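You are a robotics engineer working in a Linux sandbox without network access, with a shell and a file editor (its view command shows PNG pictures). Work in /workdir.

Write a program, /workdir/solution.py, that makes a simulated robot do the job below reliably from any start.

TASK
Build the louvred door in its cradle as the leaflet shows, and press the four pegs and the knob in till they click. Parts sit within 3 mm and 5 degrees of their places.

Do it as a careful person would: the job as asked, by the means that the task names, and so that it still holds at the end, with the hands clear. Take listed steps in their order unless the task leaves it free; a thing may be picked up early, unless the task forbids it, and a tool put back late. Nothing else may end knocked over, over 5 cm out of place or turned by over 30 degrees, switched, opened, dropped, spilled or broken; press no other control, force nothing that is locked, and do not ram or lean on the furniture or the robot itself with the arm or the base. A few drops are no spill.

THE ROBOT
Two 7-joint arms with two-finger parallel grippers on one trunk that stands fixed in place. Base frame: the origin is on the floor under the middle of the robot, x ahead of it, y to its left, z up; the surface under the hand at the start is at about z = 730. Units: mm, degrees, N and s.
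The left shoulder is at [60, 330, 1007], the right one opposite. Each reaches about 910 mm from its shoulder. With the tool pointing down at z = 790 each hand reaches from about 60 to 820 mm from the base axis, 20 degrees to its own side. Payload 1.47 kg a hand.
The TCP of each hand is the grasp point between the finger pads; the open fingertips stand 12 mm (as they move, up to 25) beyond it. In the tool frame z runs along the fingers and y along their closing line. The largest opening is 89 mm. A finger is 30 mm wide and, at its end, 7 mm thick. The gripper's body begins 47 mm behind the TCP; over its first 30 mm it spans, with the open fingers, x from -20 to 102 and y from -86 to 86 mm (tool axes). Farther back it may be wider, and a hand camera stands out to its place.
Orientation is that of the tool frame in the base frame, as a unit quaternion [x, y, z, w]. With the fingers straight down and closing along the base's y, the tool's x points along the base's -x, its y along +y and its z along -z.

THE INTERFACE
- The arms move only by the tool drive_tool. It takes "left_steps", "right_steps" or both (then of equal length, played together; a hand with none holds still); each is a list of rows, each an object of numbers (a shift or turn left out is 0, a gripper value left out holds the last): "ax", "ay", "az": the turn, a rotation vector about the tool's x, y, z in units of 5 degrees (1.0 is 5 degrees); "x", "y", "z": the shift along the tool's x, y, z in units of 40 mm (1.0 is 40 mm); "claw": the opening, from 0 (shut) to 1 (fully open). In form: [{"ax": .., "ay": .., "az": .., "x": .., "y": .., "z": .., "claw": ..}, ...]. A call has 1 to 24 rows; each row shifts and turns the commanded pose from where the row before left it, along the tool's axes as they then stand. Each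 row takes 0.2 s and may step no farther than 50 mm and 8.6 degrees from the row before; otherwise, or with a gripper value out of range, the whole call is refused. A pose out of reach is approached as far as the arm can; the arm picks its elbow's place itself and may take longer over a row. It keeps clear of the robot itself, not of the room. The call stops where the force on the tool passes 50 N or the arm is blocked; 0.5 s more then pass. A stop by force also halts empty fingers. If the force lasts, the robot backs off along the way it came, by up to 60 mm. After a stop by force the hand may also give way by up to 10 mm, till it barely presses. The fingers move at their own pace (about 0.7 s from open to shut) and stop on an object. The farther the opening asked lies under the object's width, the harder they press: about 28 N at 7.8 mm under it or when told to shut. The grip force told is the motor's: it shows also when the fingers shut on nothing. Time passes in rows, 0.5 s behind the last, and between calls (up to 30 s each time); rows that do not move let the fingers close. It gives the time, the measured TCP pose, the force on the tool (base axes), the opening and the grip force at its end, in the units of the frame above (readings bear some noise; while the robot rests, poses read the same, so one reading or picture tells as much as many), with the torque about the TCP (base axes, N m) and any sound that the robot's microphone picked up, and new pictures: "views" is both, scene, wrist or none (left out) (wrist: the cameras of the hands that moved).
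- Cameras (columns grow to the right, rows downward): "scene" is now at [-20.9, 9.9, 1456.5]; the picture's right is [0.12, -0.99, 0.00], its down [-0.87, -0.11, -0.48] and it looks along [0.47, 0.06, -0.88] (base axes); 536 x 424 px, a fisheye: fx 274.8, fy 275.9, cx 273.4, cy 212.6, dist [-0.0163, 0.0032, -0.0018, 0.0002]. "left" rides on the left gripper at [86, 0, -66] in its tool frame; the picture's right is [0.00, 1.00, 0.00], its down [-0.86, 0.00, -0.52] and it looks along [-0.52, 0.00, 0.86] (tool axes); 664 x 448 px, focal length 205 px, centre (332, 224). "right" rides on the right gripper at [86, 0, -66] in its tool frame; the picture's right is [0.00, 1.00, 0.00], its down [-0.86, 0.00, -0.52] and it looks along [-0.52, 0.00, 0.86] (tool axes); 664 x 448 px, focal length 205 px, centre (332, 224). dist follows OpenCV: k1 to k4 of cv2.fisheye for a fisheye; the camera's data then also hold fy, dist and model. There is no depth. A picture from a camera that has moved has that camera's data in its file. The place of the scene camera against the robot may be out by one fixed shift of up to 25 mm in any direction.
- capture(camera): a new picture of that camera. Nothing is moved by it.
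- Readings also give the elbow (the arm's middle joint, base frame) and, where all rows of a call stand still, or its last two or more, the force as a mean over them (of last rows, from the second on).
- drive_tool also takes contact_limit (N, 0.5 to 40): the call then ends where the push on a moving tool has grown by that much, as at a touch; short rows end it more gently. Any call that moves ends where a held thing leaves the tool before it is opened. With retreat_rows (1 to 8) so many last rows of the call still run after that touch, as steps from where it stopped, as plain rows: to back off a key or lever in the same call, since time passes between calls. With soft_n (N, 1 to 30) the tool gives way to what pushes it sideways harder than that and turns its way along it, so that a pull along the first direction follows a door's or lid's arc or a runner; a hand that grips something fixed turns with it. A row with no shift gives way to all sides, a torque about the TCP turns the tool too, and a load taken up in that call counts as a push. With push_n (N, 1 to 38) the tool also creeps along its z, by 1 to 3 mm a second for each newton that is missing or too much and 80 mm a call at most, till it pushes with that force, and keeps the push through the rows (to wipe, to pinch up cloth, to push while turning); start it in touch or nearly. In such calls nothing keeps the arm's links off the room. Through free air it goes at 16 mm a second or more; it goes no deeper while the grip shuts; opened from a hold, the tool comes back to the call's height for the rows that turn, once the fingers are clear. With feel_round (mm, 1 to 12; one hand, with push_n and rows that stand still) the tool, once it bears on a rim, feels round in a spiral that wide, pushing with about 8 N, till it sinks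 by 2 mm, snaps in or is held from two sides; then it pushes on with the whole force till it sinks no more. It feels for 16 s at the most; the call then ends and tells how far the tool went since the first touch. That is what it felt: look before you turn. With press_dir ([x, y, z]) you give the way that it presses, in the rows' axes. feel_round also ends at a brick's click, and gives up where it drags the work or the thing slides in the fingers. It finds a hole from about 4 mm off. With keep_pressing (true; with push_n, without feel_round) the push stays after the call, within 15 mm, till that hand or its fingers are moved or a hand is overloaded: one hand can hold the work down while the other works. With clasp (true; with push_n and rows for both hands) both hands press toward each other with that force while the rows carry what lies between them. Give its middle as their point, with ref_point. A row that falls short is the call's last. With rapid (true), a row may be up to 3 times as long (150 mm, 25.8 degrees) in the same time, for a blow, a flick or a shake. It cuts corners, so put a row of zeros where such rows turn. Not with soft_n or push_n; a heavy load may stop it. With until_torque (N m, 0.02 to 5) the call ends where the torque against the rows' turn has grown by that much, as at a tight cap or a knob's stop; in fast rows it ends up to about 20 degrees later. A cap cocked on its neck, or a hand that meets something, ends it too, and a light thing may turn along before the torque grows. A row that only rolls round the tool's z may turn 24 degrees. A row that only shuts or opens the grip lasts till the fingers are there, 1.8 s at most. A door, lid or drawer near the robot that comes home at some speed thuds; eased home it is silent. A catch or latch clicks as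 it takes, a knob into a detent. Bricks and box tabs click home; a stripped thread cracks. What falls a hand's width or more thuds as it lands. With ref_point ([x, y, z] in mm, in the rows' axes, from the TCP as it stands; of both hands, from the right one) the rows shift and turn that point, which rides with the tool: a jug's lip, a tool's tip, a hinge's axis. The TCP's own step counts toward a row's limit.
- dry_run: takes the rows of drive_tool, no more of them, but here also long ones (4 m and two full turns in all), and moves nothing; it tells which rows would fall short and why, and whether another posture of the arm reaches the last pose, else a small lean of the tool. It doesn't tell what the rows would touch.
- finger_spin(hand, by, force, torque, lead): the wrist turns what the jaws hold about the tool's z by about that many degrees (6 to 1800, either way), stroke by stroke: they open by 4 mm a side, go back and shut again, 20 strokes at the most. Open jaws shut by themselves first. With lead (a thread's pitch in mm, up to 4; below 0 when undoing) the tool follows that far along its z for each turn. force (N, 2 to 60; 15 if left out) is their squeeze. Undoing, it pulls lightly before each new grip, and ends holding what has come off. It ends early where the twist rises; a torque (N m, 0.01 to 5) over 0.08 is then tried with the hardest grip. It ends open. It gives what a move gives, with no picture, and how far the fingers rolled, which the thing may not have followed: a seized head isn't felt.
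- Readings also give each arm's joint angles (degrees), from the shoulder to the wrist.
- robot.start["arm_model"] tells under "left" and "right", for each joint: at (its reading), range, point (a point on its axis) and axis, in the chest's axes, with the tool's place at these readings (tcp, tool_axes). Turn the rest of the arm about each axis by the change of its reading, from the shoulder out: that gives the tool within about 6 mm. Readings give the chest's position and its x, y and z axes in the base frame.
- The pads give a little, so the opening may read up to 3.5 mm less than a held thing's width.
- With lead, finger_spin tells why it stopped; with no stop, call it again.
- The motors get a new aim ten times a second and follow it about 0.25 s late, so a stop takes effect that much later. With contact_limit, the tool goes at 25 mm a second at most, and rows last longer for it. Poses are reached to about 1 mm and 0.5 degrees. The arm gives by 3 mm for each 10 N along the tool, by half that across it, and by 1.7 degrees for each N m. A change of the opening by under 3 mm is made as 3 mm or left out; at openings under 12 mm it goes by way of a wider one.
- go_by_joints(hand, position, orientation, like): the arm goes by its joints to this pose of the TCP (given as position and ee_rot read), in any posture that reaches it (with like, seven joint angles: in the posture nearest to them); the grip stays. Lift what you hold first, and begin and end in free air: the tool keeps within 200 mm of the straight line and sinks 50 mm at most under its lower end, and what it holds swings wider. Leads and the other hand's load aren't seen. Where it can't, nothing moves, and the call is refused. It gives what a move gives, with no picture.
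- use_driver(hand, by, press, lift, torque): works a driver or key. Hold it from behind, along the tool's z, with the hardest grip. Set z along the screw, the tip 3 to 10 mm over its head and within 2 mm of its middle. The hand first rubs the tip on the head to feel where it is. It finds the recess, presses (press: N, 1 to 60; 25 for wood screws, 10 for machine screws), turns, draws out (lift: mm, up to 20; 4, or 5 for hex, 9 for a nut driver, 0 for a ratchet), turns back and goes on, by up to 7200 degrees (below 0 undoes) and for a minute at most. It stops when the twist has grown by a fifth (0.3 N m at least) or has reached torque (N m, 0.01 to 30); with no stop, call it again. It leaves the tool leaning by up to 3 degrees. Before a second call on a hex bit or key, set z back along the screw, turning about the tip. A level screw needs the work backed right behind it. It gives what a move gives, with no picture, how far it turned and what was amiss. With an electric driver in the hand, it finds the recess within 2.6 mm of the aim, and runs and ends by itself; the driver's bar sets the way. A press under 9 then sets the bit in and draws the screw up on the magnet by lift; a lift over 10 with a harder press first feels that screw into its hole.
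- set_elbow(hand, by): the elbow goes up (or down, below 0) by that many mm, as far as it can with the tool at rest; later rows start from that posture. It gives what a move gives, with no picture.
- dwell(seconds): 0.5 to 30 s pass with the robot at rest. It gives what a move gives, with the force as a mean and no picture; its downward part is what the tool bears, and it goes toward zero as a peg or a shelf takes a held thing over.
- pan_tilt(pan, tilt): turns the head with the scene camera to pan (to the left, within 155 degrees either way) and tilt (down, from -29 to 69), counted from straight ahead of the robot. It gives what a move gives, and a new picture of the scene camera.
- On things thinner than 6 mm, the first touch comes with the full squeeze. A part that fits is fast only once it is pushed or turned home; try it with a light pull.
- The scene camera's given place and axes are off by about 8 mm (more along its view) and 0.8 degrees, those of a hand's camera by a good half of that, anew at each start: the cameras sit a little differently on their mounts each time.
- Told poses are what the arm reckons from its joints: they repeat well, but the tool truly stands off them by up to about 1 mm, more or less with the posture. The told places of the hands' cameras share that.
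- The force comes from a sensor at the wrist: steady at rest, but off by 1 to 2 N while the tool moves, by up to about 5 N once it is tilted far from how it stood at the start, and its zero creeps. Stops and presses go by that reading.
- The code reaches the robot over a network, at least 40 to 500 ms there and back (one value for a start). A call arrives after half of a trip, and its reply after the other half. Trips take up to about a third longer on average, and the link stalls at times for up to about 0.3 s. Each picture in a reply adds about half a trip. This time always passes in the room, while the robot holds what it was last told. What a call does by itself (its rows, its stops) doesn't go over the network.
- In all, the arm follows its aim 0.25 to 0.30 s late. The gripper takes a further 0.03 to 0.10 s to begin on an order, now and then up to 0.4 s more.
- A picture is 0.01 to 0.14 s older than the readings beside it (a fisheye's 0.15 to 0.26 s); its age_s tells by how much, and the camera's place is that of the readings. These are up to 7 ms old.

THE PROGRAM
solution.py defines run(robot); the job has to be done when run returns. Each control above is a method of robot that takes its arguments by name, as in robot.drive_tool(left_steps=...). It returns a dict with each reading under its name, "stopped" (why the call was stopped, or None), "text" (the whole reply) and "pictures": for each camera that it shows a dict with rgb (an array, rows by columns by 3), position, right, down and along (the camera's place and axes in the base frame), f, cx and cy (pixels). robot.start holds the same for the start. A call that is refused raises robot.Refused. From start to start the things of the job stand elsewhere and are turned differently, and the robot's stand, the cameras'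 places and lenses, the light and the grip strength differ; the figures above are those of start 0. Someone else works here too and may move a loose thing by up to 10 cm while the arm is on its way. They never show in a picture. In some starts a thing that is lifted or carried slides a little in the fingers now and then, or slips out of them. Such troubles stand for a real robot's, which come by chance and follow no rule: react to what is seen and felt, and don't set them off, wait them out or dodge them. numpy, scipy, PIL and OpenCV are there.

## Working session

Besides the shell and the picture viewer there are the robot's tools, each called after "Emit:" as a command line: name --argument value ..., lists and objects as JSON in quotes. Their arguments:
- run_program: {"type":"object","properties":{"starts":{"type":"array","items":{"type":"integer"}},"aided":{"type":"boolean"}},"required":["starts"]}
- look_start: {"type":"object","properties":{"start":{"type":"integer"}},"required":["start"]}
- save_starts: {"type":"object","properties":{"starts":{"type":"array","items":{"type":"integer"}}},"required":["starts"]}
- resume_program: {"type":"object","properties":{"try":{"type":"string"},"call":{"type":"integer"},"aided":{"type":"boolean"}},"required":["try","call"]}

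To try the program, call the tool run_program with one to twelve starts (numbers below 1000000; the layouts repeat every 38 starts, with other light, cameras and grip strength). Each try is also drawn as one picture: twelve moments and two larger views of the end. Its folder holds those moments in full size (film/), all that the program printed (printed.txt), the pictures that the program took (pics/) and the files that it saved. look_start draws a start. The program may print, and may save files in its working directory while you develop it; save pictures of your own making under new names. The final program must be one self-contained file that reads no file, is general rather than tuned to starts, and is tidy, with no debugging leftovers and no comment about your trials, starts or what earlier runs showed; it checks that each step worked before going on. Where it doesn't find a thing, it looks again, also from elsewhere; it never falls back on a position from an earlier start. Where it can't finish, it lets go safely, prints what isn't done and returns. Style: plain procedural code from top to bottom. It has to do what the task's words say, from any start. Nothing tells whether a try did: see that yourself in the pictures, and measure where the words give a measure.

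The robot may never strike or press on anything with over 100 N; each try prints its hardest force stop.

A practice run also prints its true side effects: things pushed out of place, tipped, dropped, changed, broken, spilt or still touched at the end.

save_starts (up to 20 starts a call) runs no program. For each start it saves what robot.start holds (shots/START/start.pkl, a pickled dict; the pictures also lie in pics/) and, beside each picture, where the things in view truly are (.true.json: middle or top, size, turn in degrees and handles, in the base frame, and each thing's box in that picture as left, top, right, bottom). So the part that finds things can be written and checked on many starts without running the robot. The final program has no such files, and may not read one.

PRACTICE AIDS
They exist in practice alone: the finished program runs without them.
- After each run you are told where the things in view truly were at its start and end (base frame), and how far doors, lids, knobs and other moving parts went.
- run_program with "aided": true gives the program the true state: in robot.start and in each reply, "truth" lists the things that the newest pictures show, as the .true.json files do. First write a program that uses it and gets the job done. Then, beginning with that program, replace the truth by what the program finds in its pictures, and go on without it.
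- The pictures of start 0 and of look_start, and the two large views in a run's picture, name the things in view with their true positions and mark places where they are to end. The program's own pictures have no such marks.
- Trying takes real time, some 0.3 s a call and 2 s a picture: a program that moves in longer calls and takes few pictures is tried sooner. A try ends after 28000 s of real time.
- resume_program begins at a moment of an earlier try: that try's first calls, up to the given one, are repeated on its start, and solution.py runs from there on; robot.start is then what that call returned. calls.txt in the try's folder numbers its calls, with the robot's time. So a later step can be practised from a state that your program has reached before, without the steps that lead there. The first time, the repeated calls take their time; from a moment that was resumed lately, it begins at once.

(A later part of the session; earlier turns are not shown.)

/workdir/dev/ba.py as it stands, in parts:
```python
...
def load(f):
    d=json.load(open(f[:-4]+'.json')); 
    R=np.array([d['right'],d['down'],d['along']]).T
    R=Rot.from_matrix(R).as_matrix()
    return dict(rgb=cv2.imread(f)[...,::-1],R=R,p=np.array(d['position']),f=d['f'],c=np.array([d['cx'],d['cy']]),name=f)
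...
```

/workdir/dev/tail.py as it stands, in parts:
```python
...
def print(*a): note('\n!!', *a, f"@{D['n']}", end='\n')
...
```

```bash
cd /workdir; cat dev/r.py; for s in 101 106 47 48 50; do echo "== $s"; python dev/r.py 047_start$s | cut -c1-420; done; for s in 108 112 71; do echo "== $s"; python dev/r.py 047_start$s | cut -c1-300 | grep -v "knob st\|stop@"; done
```

```text
# python dev/r.py RUN [all] : the lines of out.txt that show something unusual
import sys, glob, re
for d in sorted(glob.glob(f'runs/{sys.argv[1]}*'), key=lambda d: int(d.split('start')[1])):
    print('==', d[5:]); taps = 0
    for l in open(d + '/out.txt').read().split('\n'):
        odd = l.count(' t(') > (1 if len(sys.argv) < 4 else int(sys.argv[3])) or l.count('|') > 1 + ('press' in l) or re.search(r'!!|stop|short|replan|felt|Trace|Error|File|^end|h\(|thud| m[0-3]?\d@| p([6-9]|\d\d)\.|JAM|refused|w(6[89]|7\d|5[3-9])\.', l) or ('stile' in l or ' s@' in l) and '~' in l or l.startswith('survey') and ':' in l
        taps += l.count(' t(')
        if l.strip() and (odd or sys.argv[2:3] == ['all']): print(re.sub(r'<heard: snap>', 'SNAP', l)[:420])
    print('missed taps', taps)
== 101
== 047_start101
15 peg@483 | L c9 w42 t0>0 d1.7 m68@487 g42.3 T(1.3 0.4 -0.8) | L c11 w12 t0>45 d8.2 m71@509 replan | L c11 w12 t0>45 d0.4 m69@512 g12.4 ~(-0.3 0.3 9.1) T(-0.4 0.5 14.7) | press SNAP L t44 w66.5/27 t=874
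16 peg@542 | shove rail(-0.1 26.0)l t18@542 (0.2 25.8) close  [82] | L c18 w12 t0>45 d1.0 m81@570 g12.4 ~(-0.1 0.4 10.9) T(0.1 0.2 14.8) | press L t50 w72.5/27 SNAP L t50 w66.5/28 t=1001
!! The door is built. @642
end t=1065 real=2255 cpu=136 looks=141
missed taps 0
== 106
== 047_start106
survey t=55 cpu=32 cradle(545.4 260.2) peg:3
survey t=697 cpu=12 cradle(545.7 260.3) peg:3
15 peg@493 | shove rail(-26.0 -0.0)l t18@493 (-25.2 -0.6) close peg:3 [76] | R c12 w12 t0>45 d1.8 m64@519 g12.2 ~(-0.5 0.9 8.0) T(-0.6 0.7 14.1) | press SNAP R t50 w67.0/26 t=995
16 peg@549 close  [52] | L c12 w12 t60>33 d2.6 m59@601 g12.2 [refused@611] [refused@613] [refused@614] [refused@615] [refused@616] [refused@617] [refused@618] [refused@620] [refused@621] [refused@622] [refused@624] [refused@625] [refused@626] [refused@628] [refused@629] 
!! peg: the arm found no way @629
16 peg@673 close  [50] | L c12 w12 t45>47 d0.8 m60@724 g12.2 [refused@733] [refused@736] [refused@737] [refused@738] [refused@739] [refused@740] [refused@741] ~(-0.2 0.1 6.2) T(-0.2 0.2 13.5) | press SNAP L t50 w66.2/26 t=1389
!! The door is built. @807
end t=1464 real=3046 cpu=177 looks=185
missed taps 1
== 47
== 047_start47
survey t=64 cpu=28 cradle(495.5 259.7) peg:3
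8 slat@240 | L c7 w6 t15>15 d1.5 m80@243 g5.9 t(0.9 0.1 2.0) t(0.3 -0.4 1.9) t(0.8 -1.5 0.9) t(0.7 0.4 1.7) felt(-0.2 0.7) ~(0.3 -0.5 2.7) T(-0.5 -0.5 10.6) m80@293 t=534
13 peg@426 close peg:2 [70, 66] | L c18 w42 t0>0 d2.2 m71@446 g41.9 h(1.2 -1.6 0.1)@461 T(-0.2 -0.2 0.5) | R c8 w12 t0>0 d2.7 m65@470 g11.9 ~(-0.6 -0.0 11.7) T(-0.7 0.2 15.3) | press SNAP R t5 w65.3/26 t=947
14 peg@501 | shove rail(0.0 26.0)r t18@501 (0.5 26.2) close peg:3 [61, 53] | R c12 w42 t0>0 d1.5 m78@526 g41.9 T(1.5 -0.4 0.2) | L c9 w12 t0>15 d3.4 m49@550 g11.9 ~(0.2 0.4 10.5) T(0.2 0.4 15.4) | press SNAP L t1 w65.3/26 t=1120
15 peg@580 | L c12 w8 t0>0 d1.5 m80@584 g7.9 T(1.1 -0.1 0.3) | L c11 w12 t0>45 d1.4 m64@608 g12.5 h(-1.6 -1.5 -0.4)@616 ~(-0.1 -0.4 7.6) T(0.1 -0.5 14.3) | press SNAP L t50 w66.3/26 t=1238
16 peg@638 close  [58] | shove rail(-26.0 0.2)r t18@654 (-26.2 0.4) close  [76] | R c8 w12 t0>0 d0.4 m69@676 g11.9 T(1.2 0.0 -0.2) | L c12 w12 t0>45 d1.6 m68@700 g11.9 ~(-0.1 0.1 8.8) T(0.1 -0.1 15.1) | press L t50 w72.9/26 SNAP L t50 w66.3/26 t=1452
!! The door is built. @772
end t=1532 real=3029 cpu=190 looks=170
missed taps 4
== 48
== 047_start48
survey t=56 cpu=28 cradle(495.2 260.7) peg:3
12 knob st@331 | R c6 w28 t30>30 d1.5 m90@334 g28.1 OFF (2.3, 0, 0) ~(0.0 0.2 -1.2)(0.1 -0.4 -0.2) <feel > t(-3.0 -0.2 -0.1)(0.3 -0.1 1.3) short7@352 T(0.2 0.4 24.1)(0.0 0.3 0.0) m89@368 t=622
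13 peg@406 close  [68, 62, 49, 43] | R c9 w42 t0>0 d1.2 m65@423 g41.9 T(1.6 0.2 -0.1) | L c8 w12 t0>0 d5.0 m79@448 g12.4 ~(-0.2 -0.3 11.0) T(-0.2 -0.3 15.7) | press SNAP L t1 w65.2/28 short3@477 t=829
14 peg@477 | shove rail(-26.0 -0.0)l t18@477 (-25.3 0.9) close  [73, 72, 68] | L c12 w12 t0>15 d0.6 m72@505 g12.4 ~(-0.1 -0.1 10.8) T(-0.1 -0.2 15.3) | press SNAP L t1 w65.2/28 t=973
16 peg@571 | shove rail(-0.8 26.0)l t18@571 (-0.8 26.1) close  [84] | shove peg(15.6 15.6)r t35@592 (15.9 16.2) close  [81] | shove peg(15.6 15.6)r t35@613 (15.8 16.2) close  [72] | L c33 w12 t0>45 d0.9 m78@641 g12.4 ~(-0.3 0.2 9.7) T(-0.5 0.3 14.2) | press SNAP L t50 w66.4/28 t=1299
!! The door is built. @711
end t=1369 real=3046 cpu=257 looks=161
missed taps 1
== 50
== 047_start50
5 slat@168 | L c5 w6 t0>0 d1.7 m79@171 g6.0 h(-1.7 0.7 0.8)@185 T(0.2 0.2 11.0) m80@191 t=311
8 slat@240 | L c6 w6 t15>15 d1.2 m81@243 g6.0 ~(0.5 -0.4 2.6) t(0.5 -0.3 3.0) t(0.4 0.4 -1.5) t(0.2 -1.7 -3.5) h(-2.0 13.3 -1.6)@273 h(2.6 -10.5 1.0)@275 felt(-0.3 1.2) T(0.2 -0.3 12.1) m74@287 t=448
11 slat@335 | L c10 w6 t30>30 d1.3 m84@338 g6.0 T(-0.1 0.4 11.3) m34@362 m82@368 t=564
14 peg@481 | R c11 w12 t46>60 d1.9 m74@485 g12.4 ~(-0.0 0.6 10.0) T(0.4 0.3 14.9) | press SNAP L t0 w65.3/27 short3@517 t=827
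15 peg@517 | L c8 w8 t0>0 d2.2 m76@521 g8.0 T(1.8 -0.8 0.4) | L c11 w12 t0>45 d3.0 m71@545 g12.4 h(-1.6 -1.3 -0.3)@553 ~(0.2 0.3 9.5) T(-0.0 -0.2 14.3) | press SNAP L t50 w66.5/27 t=932
16 peg@575 | L c13 w42 t0>0 d0.6 m84@579 g42.0 T(0.9 0.1 -0.6) | L c10 w12 t0>45 d2.9 m81@602 g12.4 ~(-0.2 0.1 9.6) T(-0.4 0.2 15.0) | press SNAP L t50 w66.5/26 t=1034
!! The door is built. @674
end t=1101 real=2469 cpu=135 looks=144
missed taps 3
== 108
== 047_start108
1 rail@65 | L c6 w40 t15>15 d3.4 m63@70 g40.0 h(-2.0 -0.1 -0.1)@78 h(0.5 1.7 -1.1)@81 T(0.4 0.3 15.6) m63@94 t=165
3 slat@117 | L c5 w6 t0>0 d0.8 m73@121 g6.1 h(-1.3 8.2 -0.8)@133 h(-0.7 3.4 -0.3)@135 felt(0.3 -9.6) t(0.0 -0.0 0.8) t(0.2 -0.6 0.8) t(0.5 -2.3 0.8) ~(0.2 1.7 2.6) T(0.5 1.3 10.9) m70@159 t=259
7 slat@237 | L c7 w6 t15>15 d0.5 m71@241 g6.1 h(-3.2 11.6 0.0)@252 felt(-0.1 0.3) T(-0.4 -0.3 11.0) m68@264 t=411
end t=637 real=1491 cpu=66 looks=81
missed taps 4
== 112
== 047_start112
survey t=52 cpu=29 cradle(445.5 110.4) peg:3
5 slat@162 | R c6 w6 t0>0 d0.8 m89@166 g6.0 t(0.6 0.1 1.0) t(0.4 -0.1 1.2) t(1.0 1.1 1.0) T(-0.2 -0.5 11.0) m76@197 t=315
end t=602 real=1391 cpu=67 looks=81
missed taps 5
== 71
== 047_start71
0 hinge s@35 | L c6 w28 t0>0 d0.8 m70@39 g28.1 ~(0.4 -0.2 6.1)(0.5 -0.3 -0.3) <feel it sank and bears again, or is> T(-0.0 -0.0 12.3)(-0.8 -0.0 -0.3) m67@65 t=124
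9 slat@264 | L c5 w6 t0>0 d1.2 m63@268 g6.0 h(1.7 -0.5 -0.7)@282 T(0.4 -0.3 12.0) m84@287 t=468
end t=622 real=1395 cpu=67 looks=81
missed taps 1
```

```bash
cd /workdir; grep -h -B1 -A1 REF runs/047_start106/cmd.txt | cut -c1-260 | head -50; sed -n 18,152p src/50_plan.py
```

```text
610 1114 go l (381.4 131.3 898.0) w12.2 f(-0.5 0.1 -0.3)  
REF left [65.0, -7.0, -1.0, 156.0, 98.0, -34.0, -6.0] [-23.0, -12.0, 2.0, 157.0, 69.0, 25.0, 101.0] it found no way there; nothing moved
611 1114 go l (381.4 131.3 898.0) w12.2 f(-0.5 0.1 -0.3)  
612 1115 go l (321.9 131.0 927.8) w12.2 f(-0.4 0.7 -0.4)  
REF left [71.0, -15.0, 4.0, 156.0, 116.0, -42.0, -16.0] [-23.0, -12.0, 2.0, 157.0, 69.0, 25.0, 101.0] it found no way there; nothing moved
613 1115 go l (321.9 131.0 927.8) w12.2 f(-0.4 0.7 -0.4)  
REF left [71.0, -15.0, 4.0, 156.0, 116.0, -42.0, -16.0] [5.0, -18.0, 3.0, 162.0, 82.0, 5.0, 67.0] it found no way there; nothing moved
614 1115 go l (321.9 131.0 927.8) w12.2 f(-0.4 0.7 -0.4)  
REF left [71.0, -15.0, 4.0, 156.0, 116.0, -42.0, -16.0] [-15.0, -36.0, 16.0, 162.0, 47.0, 25.0, 101.0] it found no way there; nothing moved
615 1115 go l (321.9 131.0 927.8) w12.2 f(-0.4 0.7 -0.4)  
REF left [71.0, -15.0, 4.0, 156.0, 116.0, -42.0, -16.0] [3.0, -33.0, 1.0, 149.0, 38.0, 47.0, 71.0] it found no way there; nothing moved
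616 1115 go l (321.9 131.0 927.8) w12.2 f(-0.4 0.7 -0.4)  
REF left [71.0, -15.0, 4.0, 156.0, 116.0, -42.0, -16.0] [-24.0, -44.0, 14.0, 157.0, 40.0, 40.0, 103.0] it found no way there; nothing moved
617 1115 go l (321.9 131.0 927.8) w12.2 f(-0.4 0.7 -0.4)  
REF left [71.0, -15.0, 4.0, 156.0, 116.0, -42.0, -16.0] [2.0, -48.0, 5.0, 146.0, 35.0, 58.0, 89.0] it found no way there; nothing moved
618 1115 go l (321.9 131.0 927.8) w12.2 f(-0.4 0.7 -0.4)  
619 1119 go l (343.3 99.5 860.3) w12.2 f(-0.4 0.1 0.1)  
REF left [68.0, 3.0, 7.0, 158.0, 92.0, -38.0, 14.0] [-23.0, -12.0, 2.0, 157.0, 69.0, 25.0, 101.0] it found no way there; nothing moved
620 1119 go l (343.3 99.5 860.3) w12.2 f(-0.4 0.1 0.1)  
REF left [68.0, 3.0, 7.0, 158.0, 92.0, -38.0, 14.0] [0.0, -14.0, 9.0, 161.0, 61.0, 8.0, 92.0] it found no way there; nothing moved
621 1119 go l (343.3 99.5 860.3) w12.2 f(-0.4 0.1 0.1)  
REF left [68.0, 3.0, 7.0, 158.0, 92.0, -38.0, 14.0] [-18.0, -34.0, 13.0, 162.0, 39.0, 31.0, 106.0] it found no way there; nothing moved
622 1119 go l (343.3 99.5 860.3) w12.2 f(-0.4 0.1 0.1)  
623 1121 go l (370.0 178.5 869.0) w12.2 f(0.2 0.5 0.8)  
REF left [48.0, -10.0, 5.0, 155.0, 117.0, -24.0, 13.0] [-23.0, -12.0, 2.0, 157.0, 69.0, 25.0, 101.0] it found no way there; nothing moved
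624 1121 go l (370.0 178.5 869.0) w12.2 f(0.2 0.5 0.8)  
REF left [48.0, -10.0, 5.0, 155.0, 117.0, -24.0, 13.0] [1.0, -9.0, 5.0, 155.0, 94.0, 7.0, 69.0] it found no way there; nothing moved
625 1121 go l (370.0 178.5 869.0) w12.2 f(0.2 0.5 0.8)  
REF left [48.0, -10.0, 5.0, 155.0, 117.0, -24.0, 13.0] [-31.0, -26.0, -1.0, 162.0, 51.0, 35.0, 111.0] it found no way there; nothing moved
626 1121 go l (370.0 178.5 869.0) w12.2 f(0.2 0.5 0.8)  
627 1124 go l (338.5 237.2 936.9) w12.2 f(0.3 -0.3 -0.1)  
REF left [60.0, -37.0, -14.0, 158.0, 132.0, -37.0, 13.0] [-24.0, -34.0, 15.0, 142.0, 35.0, 44.0, 125.0] it found no way there; nothing moved
628 1124 go l (338.5 237.2 936.9) w12.2 f(0.3 -0.3 -0.1)  
REF left [60.0, -37.0, -14.0, 158.0, 132.0, -37.0, 13.0] [3.0, -24.0, -1.0, 162.0, 91.0, 5.0, 74.0] it found no way there; nothing moved
629 1124 go l (338.5 237.2 936.9) w12.2 f(0.3 -0.3 -0.1)  
--
732 1331 dr l (406.1 -86.7 841.1) w12.2 f(-0.5 -0.1 -0.3)  
REF left [58.0, 20.0, 2.0, 143.0, 30.0, -29.0, -14.0] [-13.0, -33.0, 45.0, 156.0, 38.0, 22.0, 30.0] it found no way there; nothing moved
733 1331 go l (406.1 -86.7 841.1) w12.2 f(-0.5 -0.1 -0.3)  
--
735 1335 go l (435.1 148.6 845.3) w12.2 f(-0.2 -0.1 -0.2)  
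REF left [54.0, -1.0, -10.0, 155.0, 76.0, -15.0, -6.0] [-15.0, -10.0, -9.0, 158.0, 107.0, 27.0, 63.0] it found no way there; nothing moved
736 1335 go l (435.1 148.6 845.3) w12.2 f(-0.2 -0.1 -0.2)  
REF left [54.0, -1.0, -10.0, 155.0, 76.0, -15.0, -6.0] [6.0, -22.0, -6.0, 167.0, 79.0, 12.0, 64.0] it found no way there; nothing moved
737 1335 go l (435.1 148.6 845.3) w12.2 f(-0.2 -0.1 -0.2)  
REF left [54.0, -1.0, -10.0, 155.0, 76.0, -15.0, -6.0] [-3.0, -27.0, -1.0, 166.0, 58.0, 18.0, 83.0] it found no way there; nothing moved
738 1335 go l (435.1 148.6 845.3) w12.2 f(-0.2 -0.1 -0.2)  
REF left [54.0, -1.0, -10.0, 155.0, 76.0, -15.0, -6.0] [10.0, -6.0, -5.0, 156.0, 108.0, 11.0, 39.0] it found no way there; nothing moved
739 1335 go l (435.1 148.6 845.3) w12.2 f(-0.2 -0.1 -0.2)  
REF left [54.0, -1.0, -10.0, 155.0, 76.0, -15.0, -6.0] [59.0, -17.0, -0.0, 152.0, 42.0, 21.0, -3.0] it found no way there; nothing moved
def reading(hand, name):
    return np.array(STATE['readings'][f'{hand}_{name}'], float)


def tool_pose(hand):
    return frame(Rotation.from_quat(reading(hand, 'ee_rot')).as_matrix(), reading(hand, 'position'))


def other(hand):
    return HANDS[1 - HANDS.index(hand)]


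def held():
    return [t for t in THINGS if 'grip' in t]


def forward(hand, q):
    """For rows of joint angles: the tool's pose, each joint's axis and a point on that axis."""
    arm = ARM[hand]
    R = turn((q - arm['at'])[..., None] * arm['axis'])
    joints = frame(R, arm['point'] - (R @ arm['point'][..., None])[..., 0])
    links = np.stack(list(itertools.accumulate(joints.swapaxes(0, 1), np.matmul)), 1)
    axes = (links[..., :3, :3] @ arm['axis'][..., None])[..., 0]
    return links[:, -1] @ arm['tool'], axes, apply(links, arm['point'][:, None])[:, :, 0]


def solve(hand, goals, q, rounds, lever=300):
    """Joint angles near q that bring the tool to the goals, and what is left of the way, in mm at that lever."""
    for _ in range(rounds):
        tool, axes, points = forward(hand, q)
        turns = np.radians(turn_of(goals[:, :3, :3] @ tool[:, :3, :3].swapaxes(1, 2)))
        error = np.c_[goals[:, :3, 3] - tool[:, :3, 3], lever * turns]
        J = np.concatenate([np.cross(axes, tool[:, None, :3, 3] - points), lever * axes], 2)
        step = np.degrees(J @ np.linalg.solve(J.swapaxes(1, 2) @ J + 300 * np.eye(6), error[..., None]))[..., 0]
        q = q + step * 25 / np.maximum(abs(step).max(1, keepdims=True), 25)
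        q[:, 3] = np.clip(q[:, 3], *JOINT_RANGE[:, 3])
    return q, norm(error)


def forearm_solids(hand, q):
    joints = forward(hand, q)[2]
    return solids(line_frames(joints[:, 3], joints[:, 4], Z), np.array([centred(100, 100, 0, 400)]))


def arm_solids(hand, q):
    """The boxes of hand, forearm and load for rows of joint angles. The load may have slid down."""
    tool = forward(hand, q)[0]
    parts = [solids(tool, gripper_boxes(float(reading(hand, 'grip_width')))), forearm_solids(hand, q)]
    return joined(parts + [solids(shift(-slide * Z) @ tool @ t['grip'], SHAPES[t['kind']]['boxes'])
                           for t in held() if t['hand'] == hand for slide in (0, 18)])


def hard_solids(*ignored):
    return joined([solids_of(without(*ignored, *held())), solids(np.eye(4), ROOM)])


def clutter_solids():
    return solids(np.eye(4), np.reshape(CLUTTER, (-1, 2, 3)))


def strain(q):
    """A cost for postures that are twisted, near a joint's end or with the wrist straight."""
    margin = np.minimum(q - JOINT_RANGE[0], JOINT_RANGE[1] - q)
    cost = np.exp(-np.maximum(margin, 0) / 7).sum(1) * 3 + np.exp(-(q[:, 5] / 15) ** 2) + (q[:, 2] / 60) ** 2 + (q[:, 4] / 120) ** 2
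    return np.where(margin.min(1) >= 0, cost, np.inf)


def postures(hand, legs):
    """For each series of tool poses, the easiest posture in which to begin it, and its cost."""
    shoulder, way = ARM[hand]['point'][0], ARM[hand]['axis'][0, 2]
    wrist = apply(legs[:, 0], -247 * Z[None])[:, 0] - shoulder
    seeds = np.array([[-swivel, 0, swivel, 100, 0, 70, roll] for swivel in (0, -40, 40) for roll in (-90, 90)], float)
    q = (seeds + way * np.degrees(np.arctan2(wrist[:, 1], wrist[:, 0]))[:, None, None] * np.eye(7)[0]).reshape(-1, 7)
    goals = legs.repeat(len(seeds), 0)
    q = first = (solve(hand, goals[:, 0], q, 22)[0] + 180) % 360 - 180
    cost = np.zeros(len(q))
    for k in range(legs.shape[1]):
        q, error = solve(hand, goals[:, k], q, 5)
        cost = np.maximum(cost, np.where(error < 1, strain(q), np.inf))
        cost += np.where(clearance(forearm_solids(hand, q), hard_solids())[:, 0] < 12, np.inf, 0)
    cost = (cost + abs(first - reading(hand, 'joint angles')).max(1) / 400).reshape(len(legs), -1)
    return first.reshape(len(legs), -1, 7)[np.arange(len(legs)), cost.argmin(1)], cost.min(1)


def waypoints(hand, ends, scatter):
    """Postures above and behind the direct way between two postures, with scatter also on a way with the hand high up."""
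    lifts = np.array([(0, 0, 45), (0, 0, 100), (0, 0, 170), (-60, 0, 30), (-60, 0, 130), (-130, 0, 80)])
    q = ends[0] + np.array([0, 0.3, 0.7, 1])[:, None] * (ends[1] - ends[0])
    if scatter:
        q = np.r_[q, q + RANDOM.uniform(0.4, 1, (4, 1)) * (np.array([0, -9, 0, 112, 0, 76, 0]) - q) * (0, 1, 1, 1, 1, 1, 0)]
    q = q.repeat(len(lifts), 0)
    goals = shift(np.resize(lifts, (len(q), 3)) + RANDOM.normal(0, scatter, (len(q), 3))) @ forward(hand, q)[0]
    q = solve(hand, goals, q, 10, 80)[0]
    return q[np.isfinite(strain(q))]


def find_path(hand, goal, refused):
    """The postures through which to go by joints, so that arm and load keep clear of everything, but for refused legs."""
    ends = np.array([reading(hand, 'joint angles'), goal])
    frames, half = arm_solids(other(hand), reading(other(hand), 'joint angles')[None])
    avoid = joined([hard_solids(), clutter_solids(), (frames[0], half + 10)])
    end_solids = arm_solids(hand, ends)
    end_gaps, nodes = clearance(end_solids, avoid), ends

    def is_free(q, margin):
        movers, places = arm_solids(hand, q), forward(hand, q)[0][:, :3, 3]
        gone = norm(movers[0][:, None, :, :3, 3] - end_solids[0][..., :3, 3])
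        needed = np.minimum(margin, (end_gaps - 1.5 + gone * (margin - 6) / 80).min(1))
        bulge = norm(places - np.linspace(places[0], places[-1], len(q))).max()
        sink = places[[0, -1], 2].min() - places[:, 2].min()
        return bulge < 160 and sink < 35 and np.all(clearance(movers, avoid) >= needed)

    for margin, scatter in ((18, 0), (16, 40), (12, 60), (9, 80), (6, 80))[len(refused) > 1:]:
        nodes = np.concatenate([nodes, waypoints(hand, ends, scatter)])
        nodes = np.array([q for k, q in enumerate(nodes) if k < 2 or is_free(q[None], margin)])
        turns = abs(nodes[:, None] - nodes)
        costs, passed = 1.3 + turns.max(2) / 55 + turns.sum(2) / 400, set()
        for start, end in refused:
            costs[np.ix_(abs(nodes - start).max(1) < 15, abs(nodes - end).max(1) < 15)] = np.inf
        for _ in range(250):
            before, route = dijkstra(costs, indices=0, return_predecessors=True)[1], [1]
            while route[0] > 0:
                route.insert(0, before[route[0]])
            if route[0] < 0:
                break
            for a, b in set(zip(route, route[1:])) - passed:
                if not is_free(np.linspace(nodes[a], nodes[b], int(turns[a, b].max() / 1.5) + 3), margin):
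                    costs[a, b] = costs[b, a] = np.inf
                    break
                passed.add((a, b))
            else:
                return nodes[route[1:]]
    raise Trouble('no free path')
```

```bash
cd /workdir; for f in runs/*/cmd.txt; do n=$(grep -c '^REF' $f); [ $n -gt 0 ] && echo "$f $n" && grep '^REF' $f | awk '!s[$2 $3 $4 $5 $6]++' | sed 's/\.0//g; s/it found no way there; nothing moved//' | head -4; done | cut -c1-150; sed -n 1,8p src/50_plan.py; python - <<'E'
import pickle
s=pickle.load(open('/workdir/shots/0/start.pkl','rb')); print(s['arm_model']['left']['range'])
E
```

```text
runs/037_start8/cmd.txt 1
REF left [54, 21, 6, 139, -28, -25, 10] [69, -7, 3, 130, -35, 50, -67] 
runs/038_start17/cmd.txt 1
REF right [54, 9, -14, 119, -4, 17, -29] [68, 56, -4, 76, 76, -70, -44] 
runs/038_start19/cmd.txt 1
REF left [58, 8, -14, 134, -50, -11, -14] [28, -36, -3, 153, -38, 47, -135] 
runs/038_start23/cmd.txt 1
REF left [69, 47, 5, 69, -4, 64, -95] [58, -2, 8, 147, -109, 76, 146] 
runs/038_start33/cmd.txt 1
REF right [51, 12, -0, 126, 0, 42, -39] [40, 14, 8, 135, 99, 27, 136] 
runs/039_start15/cmd.txt 2
REF left [30, -1, 20, 142, -34, -17, -16] [28, -28, 10, 127, 2, 65, 4] 
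runs/039_start22/cmd.txt 11
REF left [44, 30, -10, 143, -48, -55, 12] [54, -17, -0, 150, -24, 30, -81] 
REF left [46, -2, -10, 151, -64, -36, 34] [45, 5, -1, 143, -62, 35, -87] 
REF left [42, -4, -10, 149, -80, -18, 8] [45, 5, -1, 143, -62, 35, -87] 
REF left [62, 16, 0, 145, 11, -25, -5] [37, -30, -1, 158, -70, 49, -108] 
runs/039_start27/cmd.txt 2
REF left [40, 25, 10, 136, -11, -26, 1] [51, -8, 6, 142, -42, 31, -64] 
REF left [32, 9, 20, 136, -17, 3, -36] [49, -7, -1, 137, -64, 46, -92] 
runs/039_start31/cmd.txt 1
REF left [26, -3, 2, 151, 4, -3, 45] [-16, -22, -5, 153, 79, 35, 108] 
runs/039_start7/cmd.txt 1
REF left [68, 32, -0, 83, -32, 53, -104] [46, 6, -2, 130, -99, 37, 127] 
runs/042_start27/cmd.txt 2
REF left [55, -4, -32, 114, 28, 95, -146] [14, 20, -8, 136, 110, 118, -153] 
REF left [26, 7, -15, 130, 87, 111, -144] [14, 20, -8, 136, 110, 118, -153] 
runs/043_start14/cmd.txt 3
REF left [52, 16, -12, 148, -51, -35, 20] [40, -25, 0, 146, -14, 36, 37] 
runs/043_start16/cmd.txt 19
REF right [71, 38, -35, 137, -58, -63, 27] [63, 2, -7, 132, -40, 9, -81] 
REF right [73, 8, -21, 139, -47, -21, -21] [51, -1, 5, 124, -21, 30, -144] 
REF left [46, 16, 17, 151, -8, -31, -4] [62, -17, 7, 145, -32, 43, -70] 
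REF left [33, 10, 24, 145, -25, -20, 9] [66, -24, 4, 147, -51, 64, -89] 
runs/043_start21/cmd.txt 22
REF left [58, 12, 5, 125, -18, 43, -89] [72, 37, -4, 82, 82, -26, -87] 
REF left [32, 22, 22, 142, -38, -26, 6] [59, -25, 7, 147, -25, 43, -72] 
REF left [22, 5, 32, 142, -69, -21, 44] [54, -7, 8, 155, -81, 39, -47] 
REF left [32, 21, 22, 142, -39, -25, 8] [66, -13, 1, 141, 3, 28, -54] 
runs/046_start74/cmd.txt 1
REF left [41, 7, 24, 142, -50, 2, -9] [70, -4, 3, 133, -58, 53, -70] 
runs/046_start75/cmd.txt 10
REF left [45, 36, 7, 131, -22, -47, 0] [42, -21, -1, 145, -41, 50, -117] 
REF left [42, 9, 5, 148, -30, -20, -34] [42, -21, -1, 145, -41, 50, -117] 
runs/047_start106/cmd.txt 22
REF left [65, -7, -1, 156, 98, -34, -6] [-23, -12, 2, 157, 69, 25, 101] 
REF left [71, -15, 4, 156, 116, -42, -16] [-23, -12, 2, 157, 69, 25, 101] 
REF left [68, 3, 7, 158, 92, -38, 14] [-23, -12, 2, 157, 69, 25, 101] 
REF left [48, -10, 5, 155, 117, -24, 13] [-23, -12, 2, 157, 69, 25, 101] 


# ---------------------------------------------------------------- arms and paths

ROOM = np.array([((150, -900, 600), (1100, 900, TABLE)), ((-200, -470, 600), (180, 470, 765)), centred(100, 100, 765, 1500),
                 ((-15, 255, 765), (135, 405, 1080)), ((-15, -405, 765), (135, -255, 1080))], float)
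JOINT_RANGE = np.array([[-165, -75, -165, 40, -166, -85, -168], [165, 105, 165, 170, 166, 150, 168]])

[[-175.0, 175.0], [-116.0, 118.0], [-175.0, 175.0], [-3.0, 181.0], [-175.0, 175.0], [-95.0, 178.0], [-175.0, 175.0]]
```

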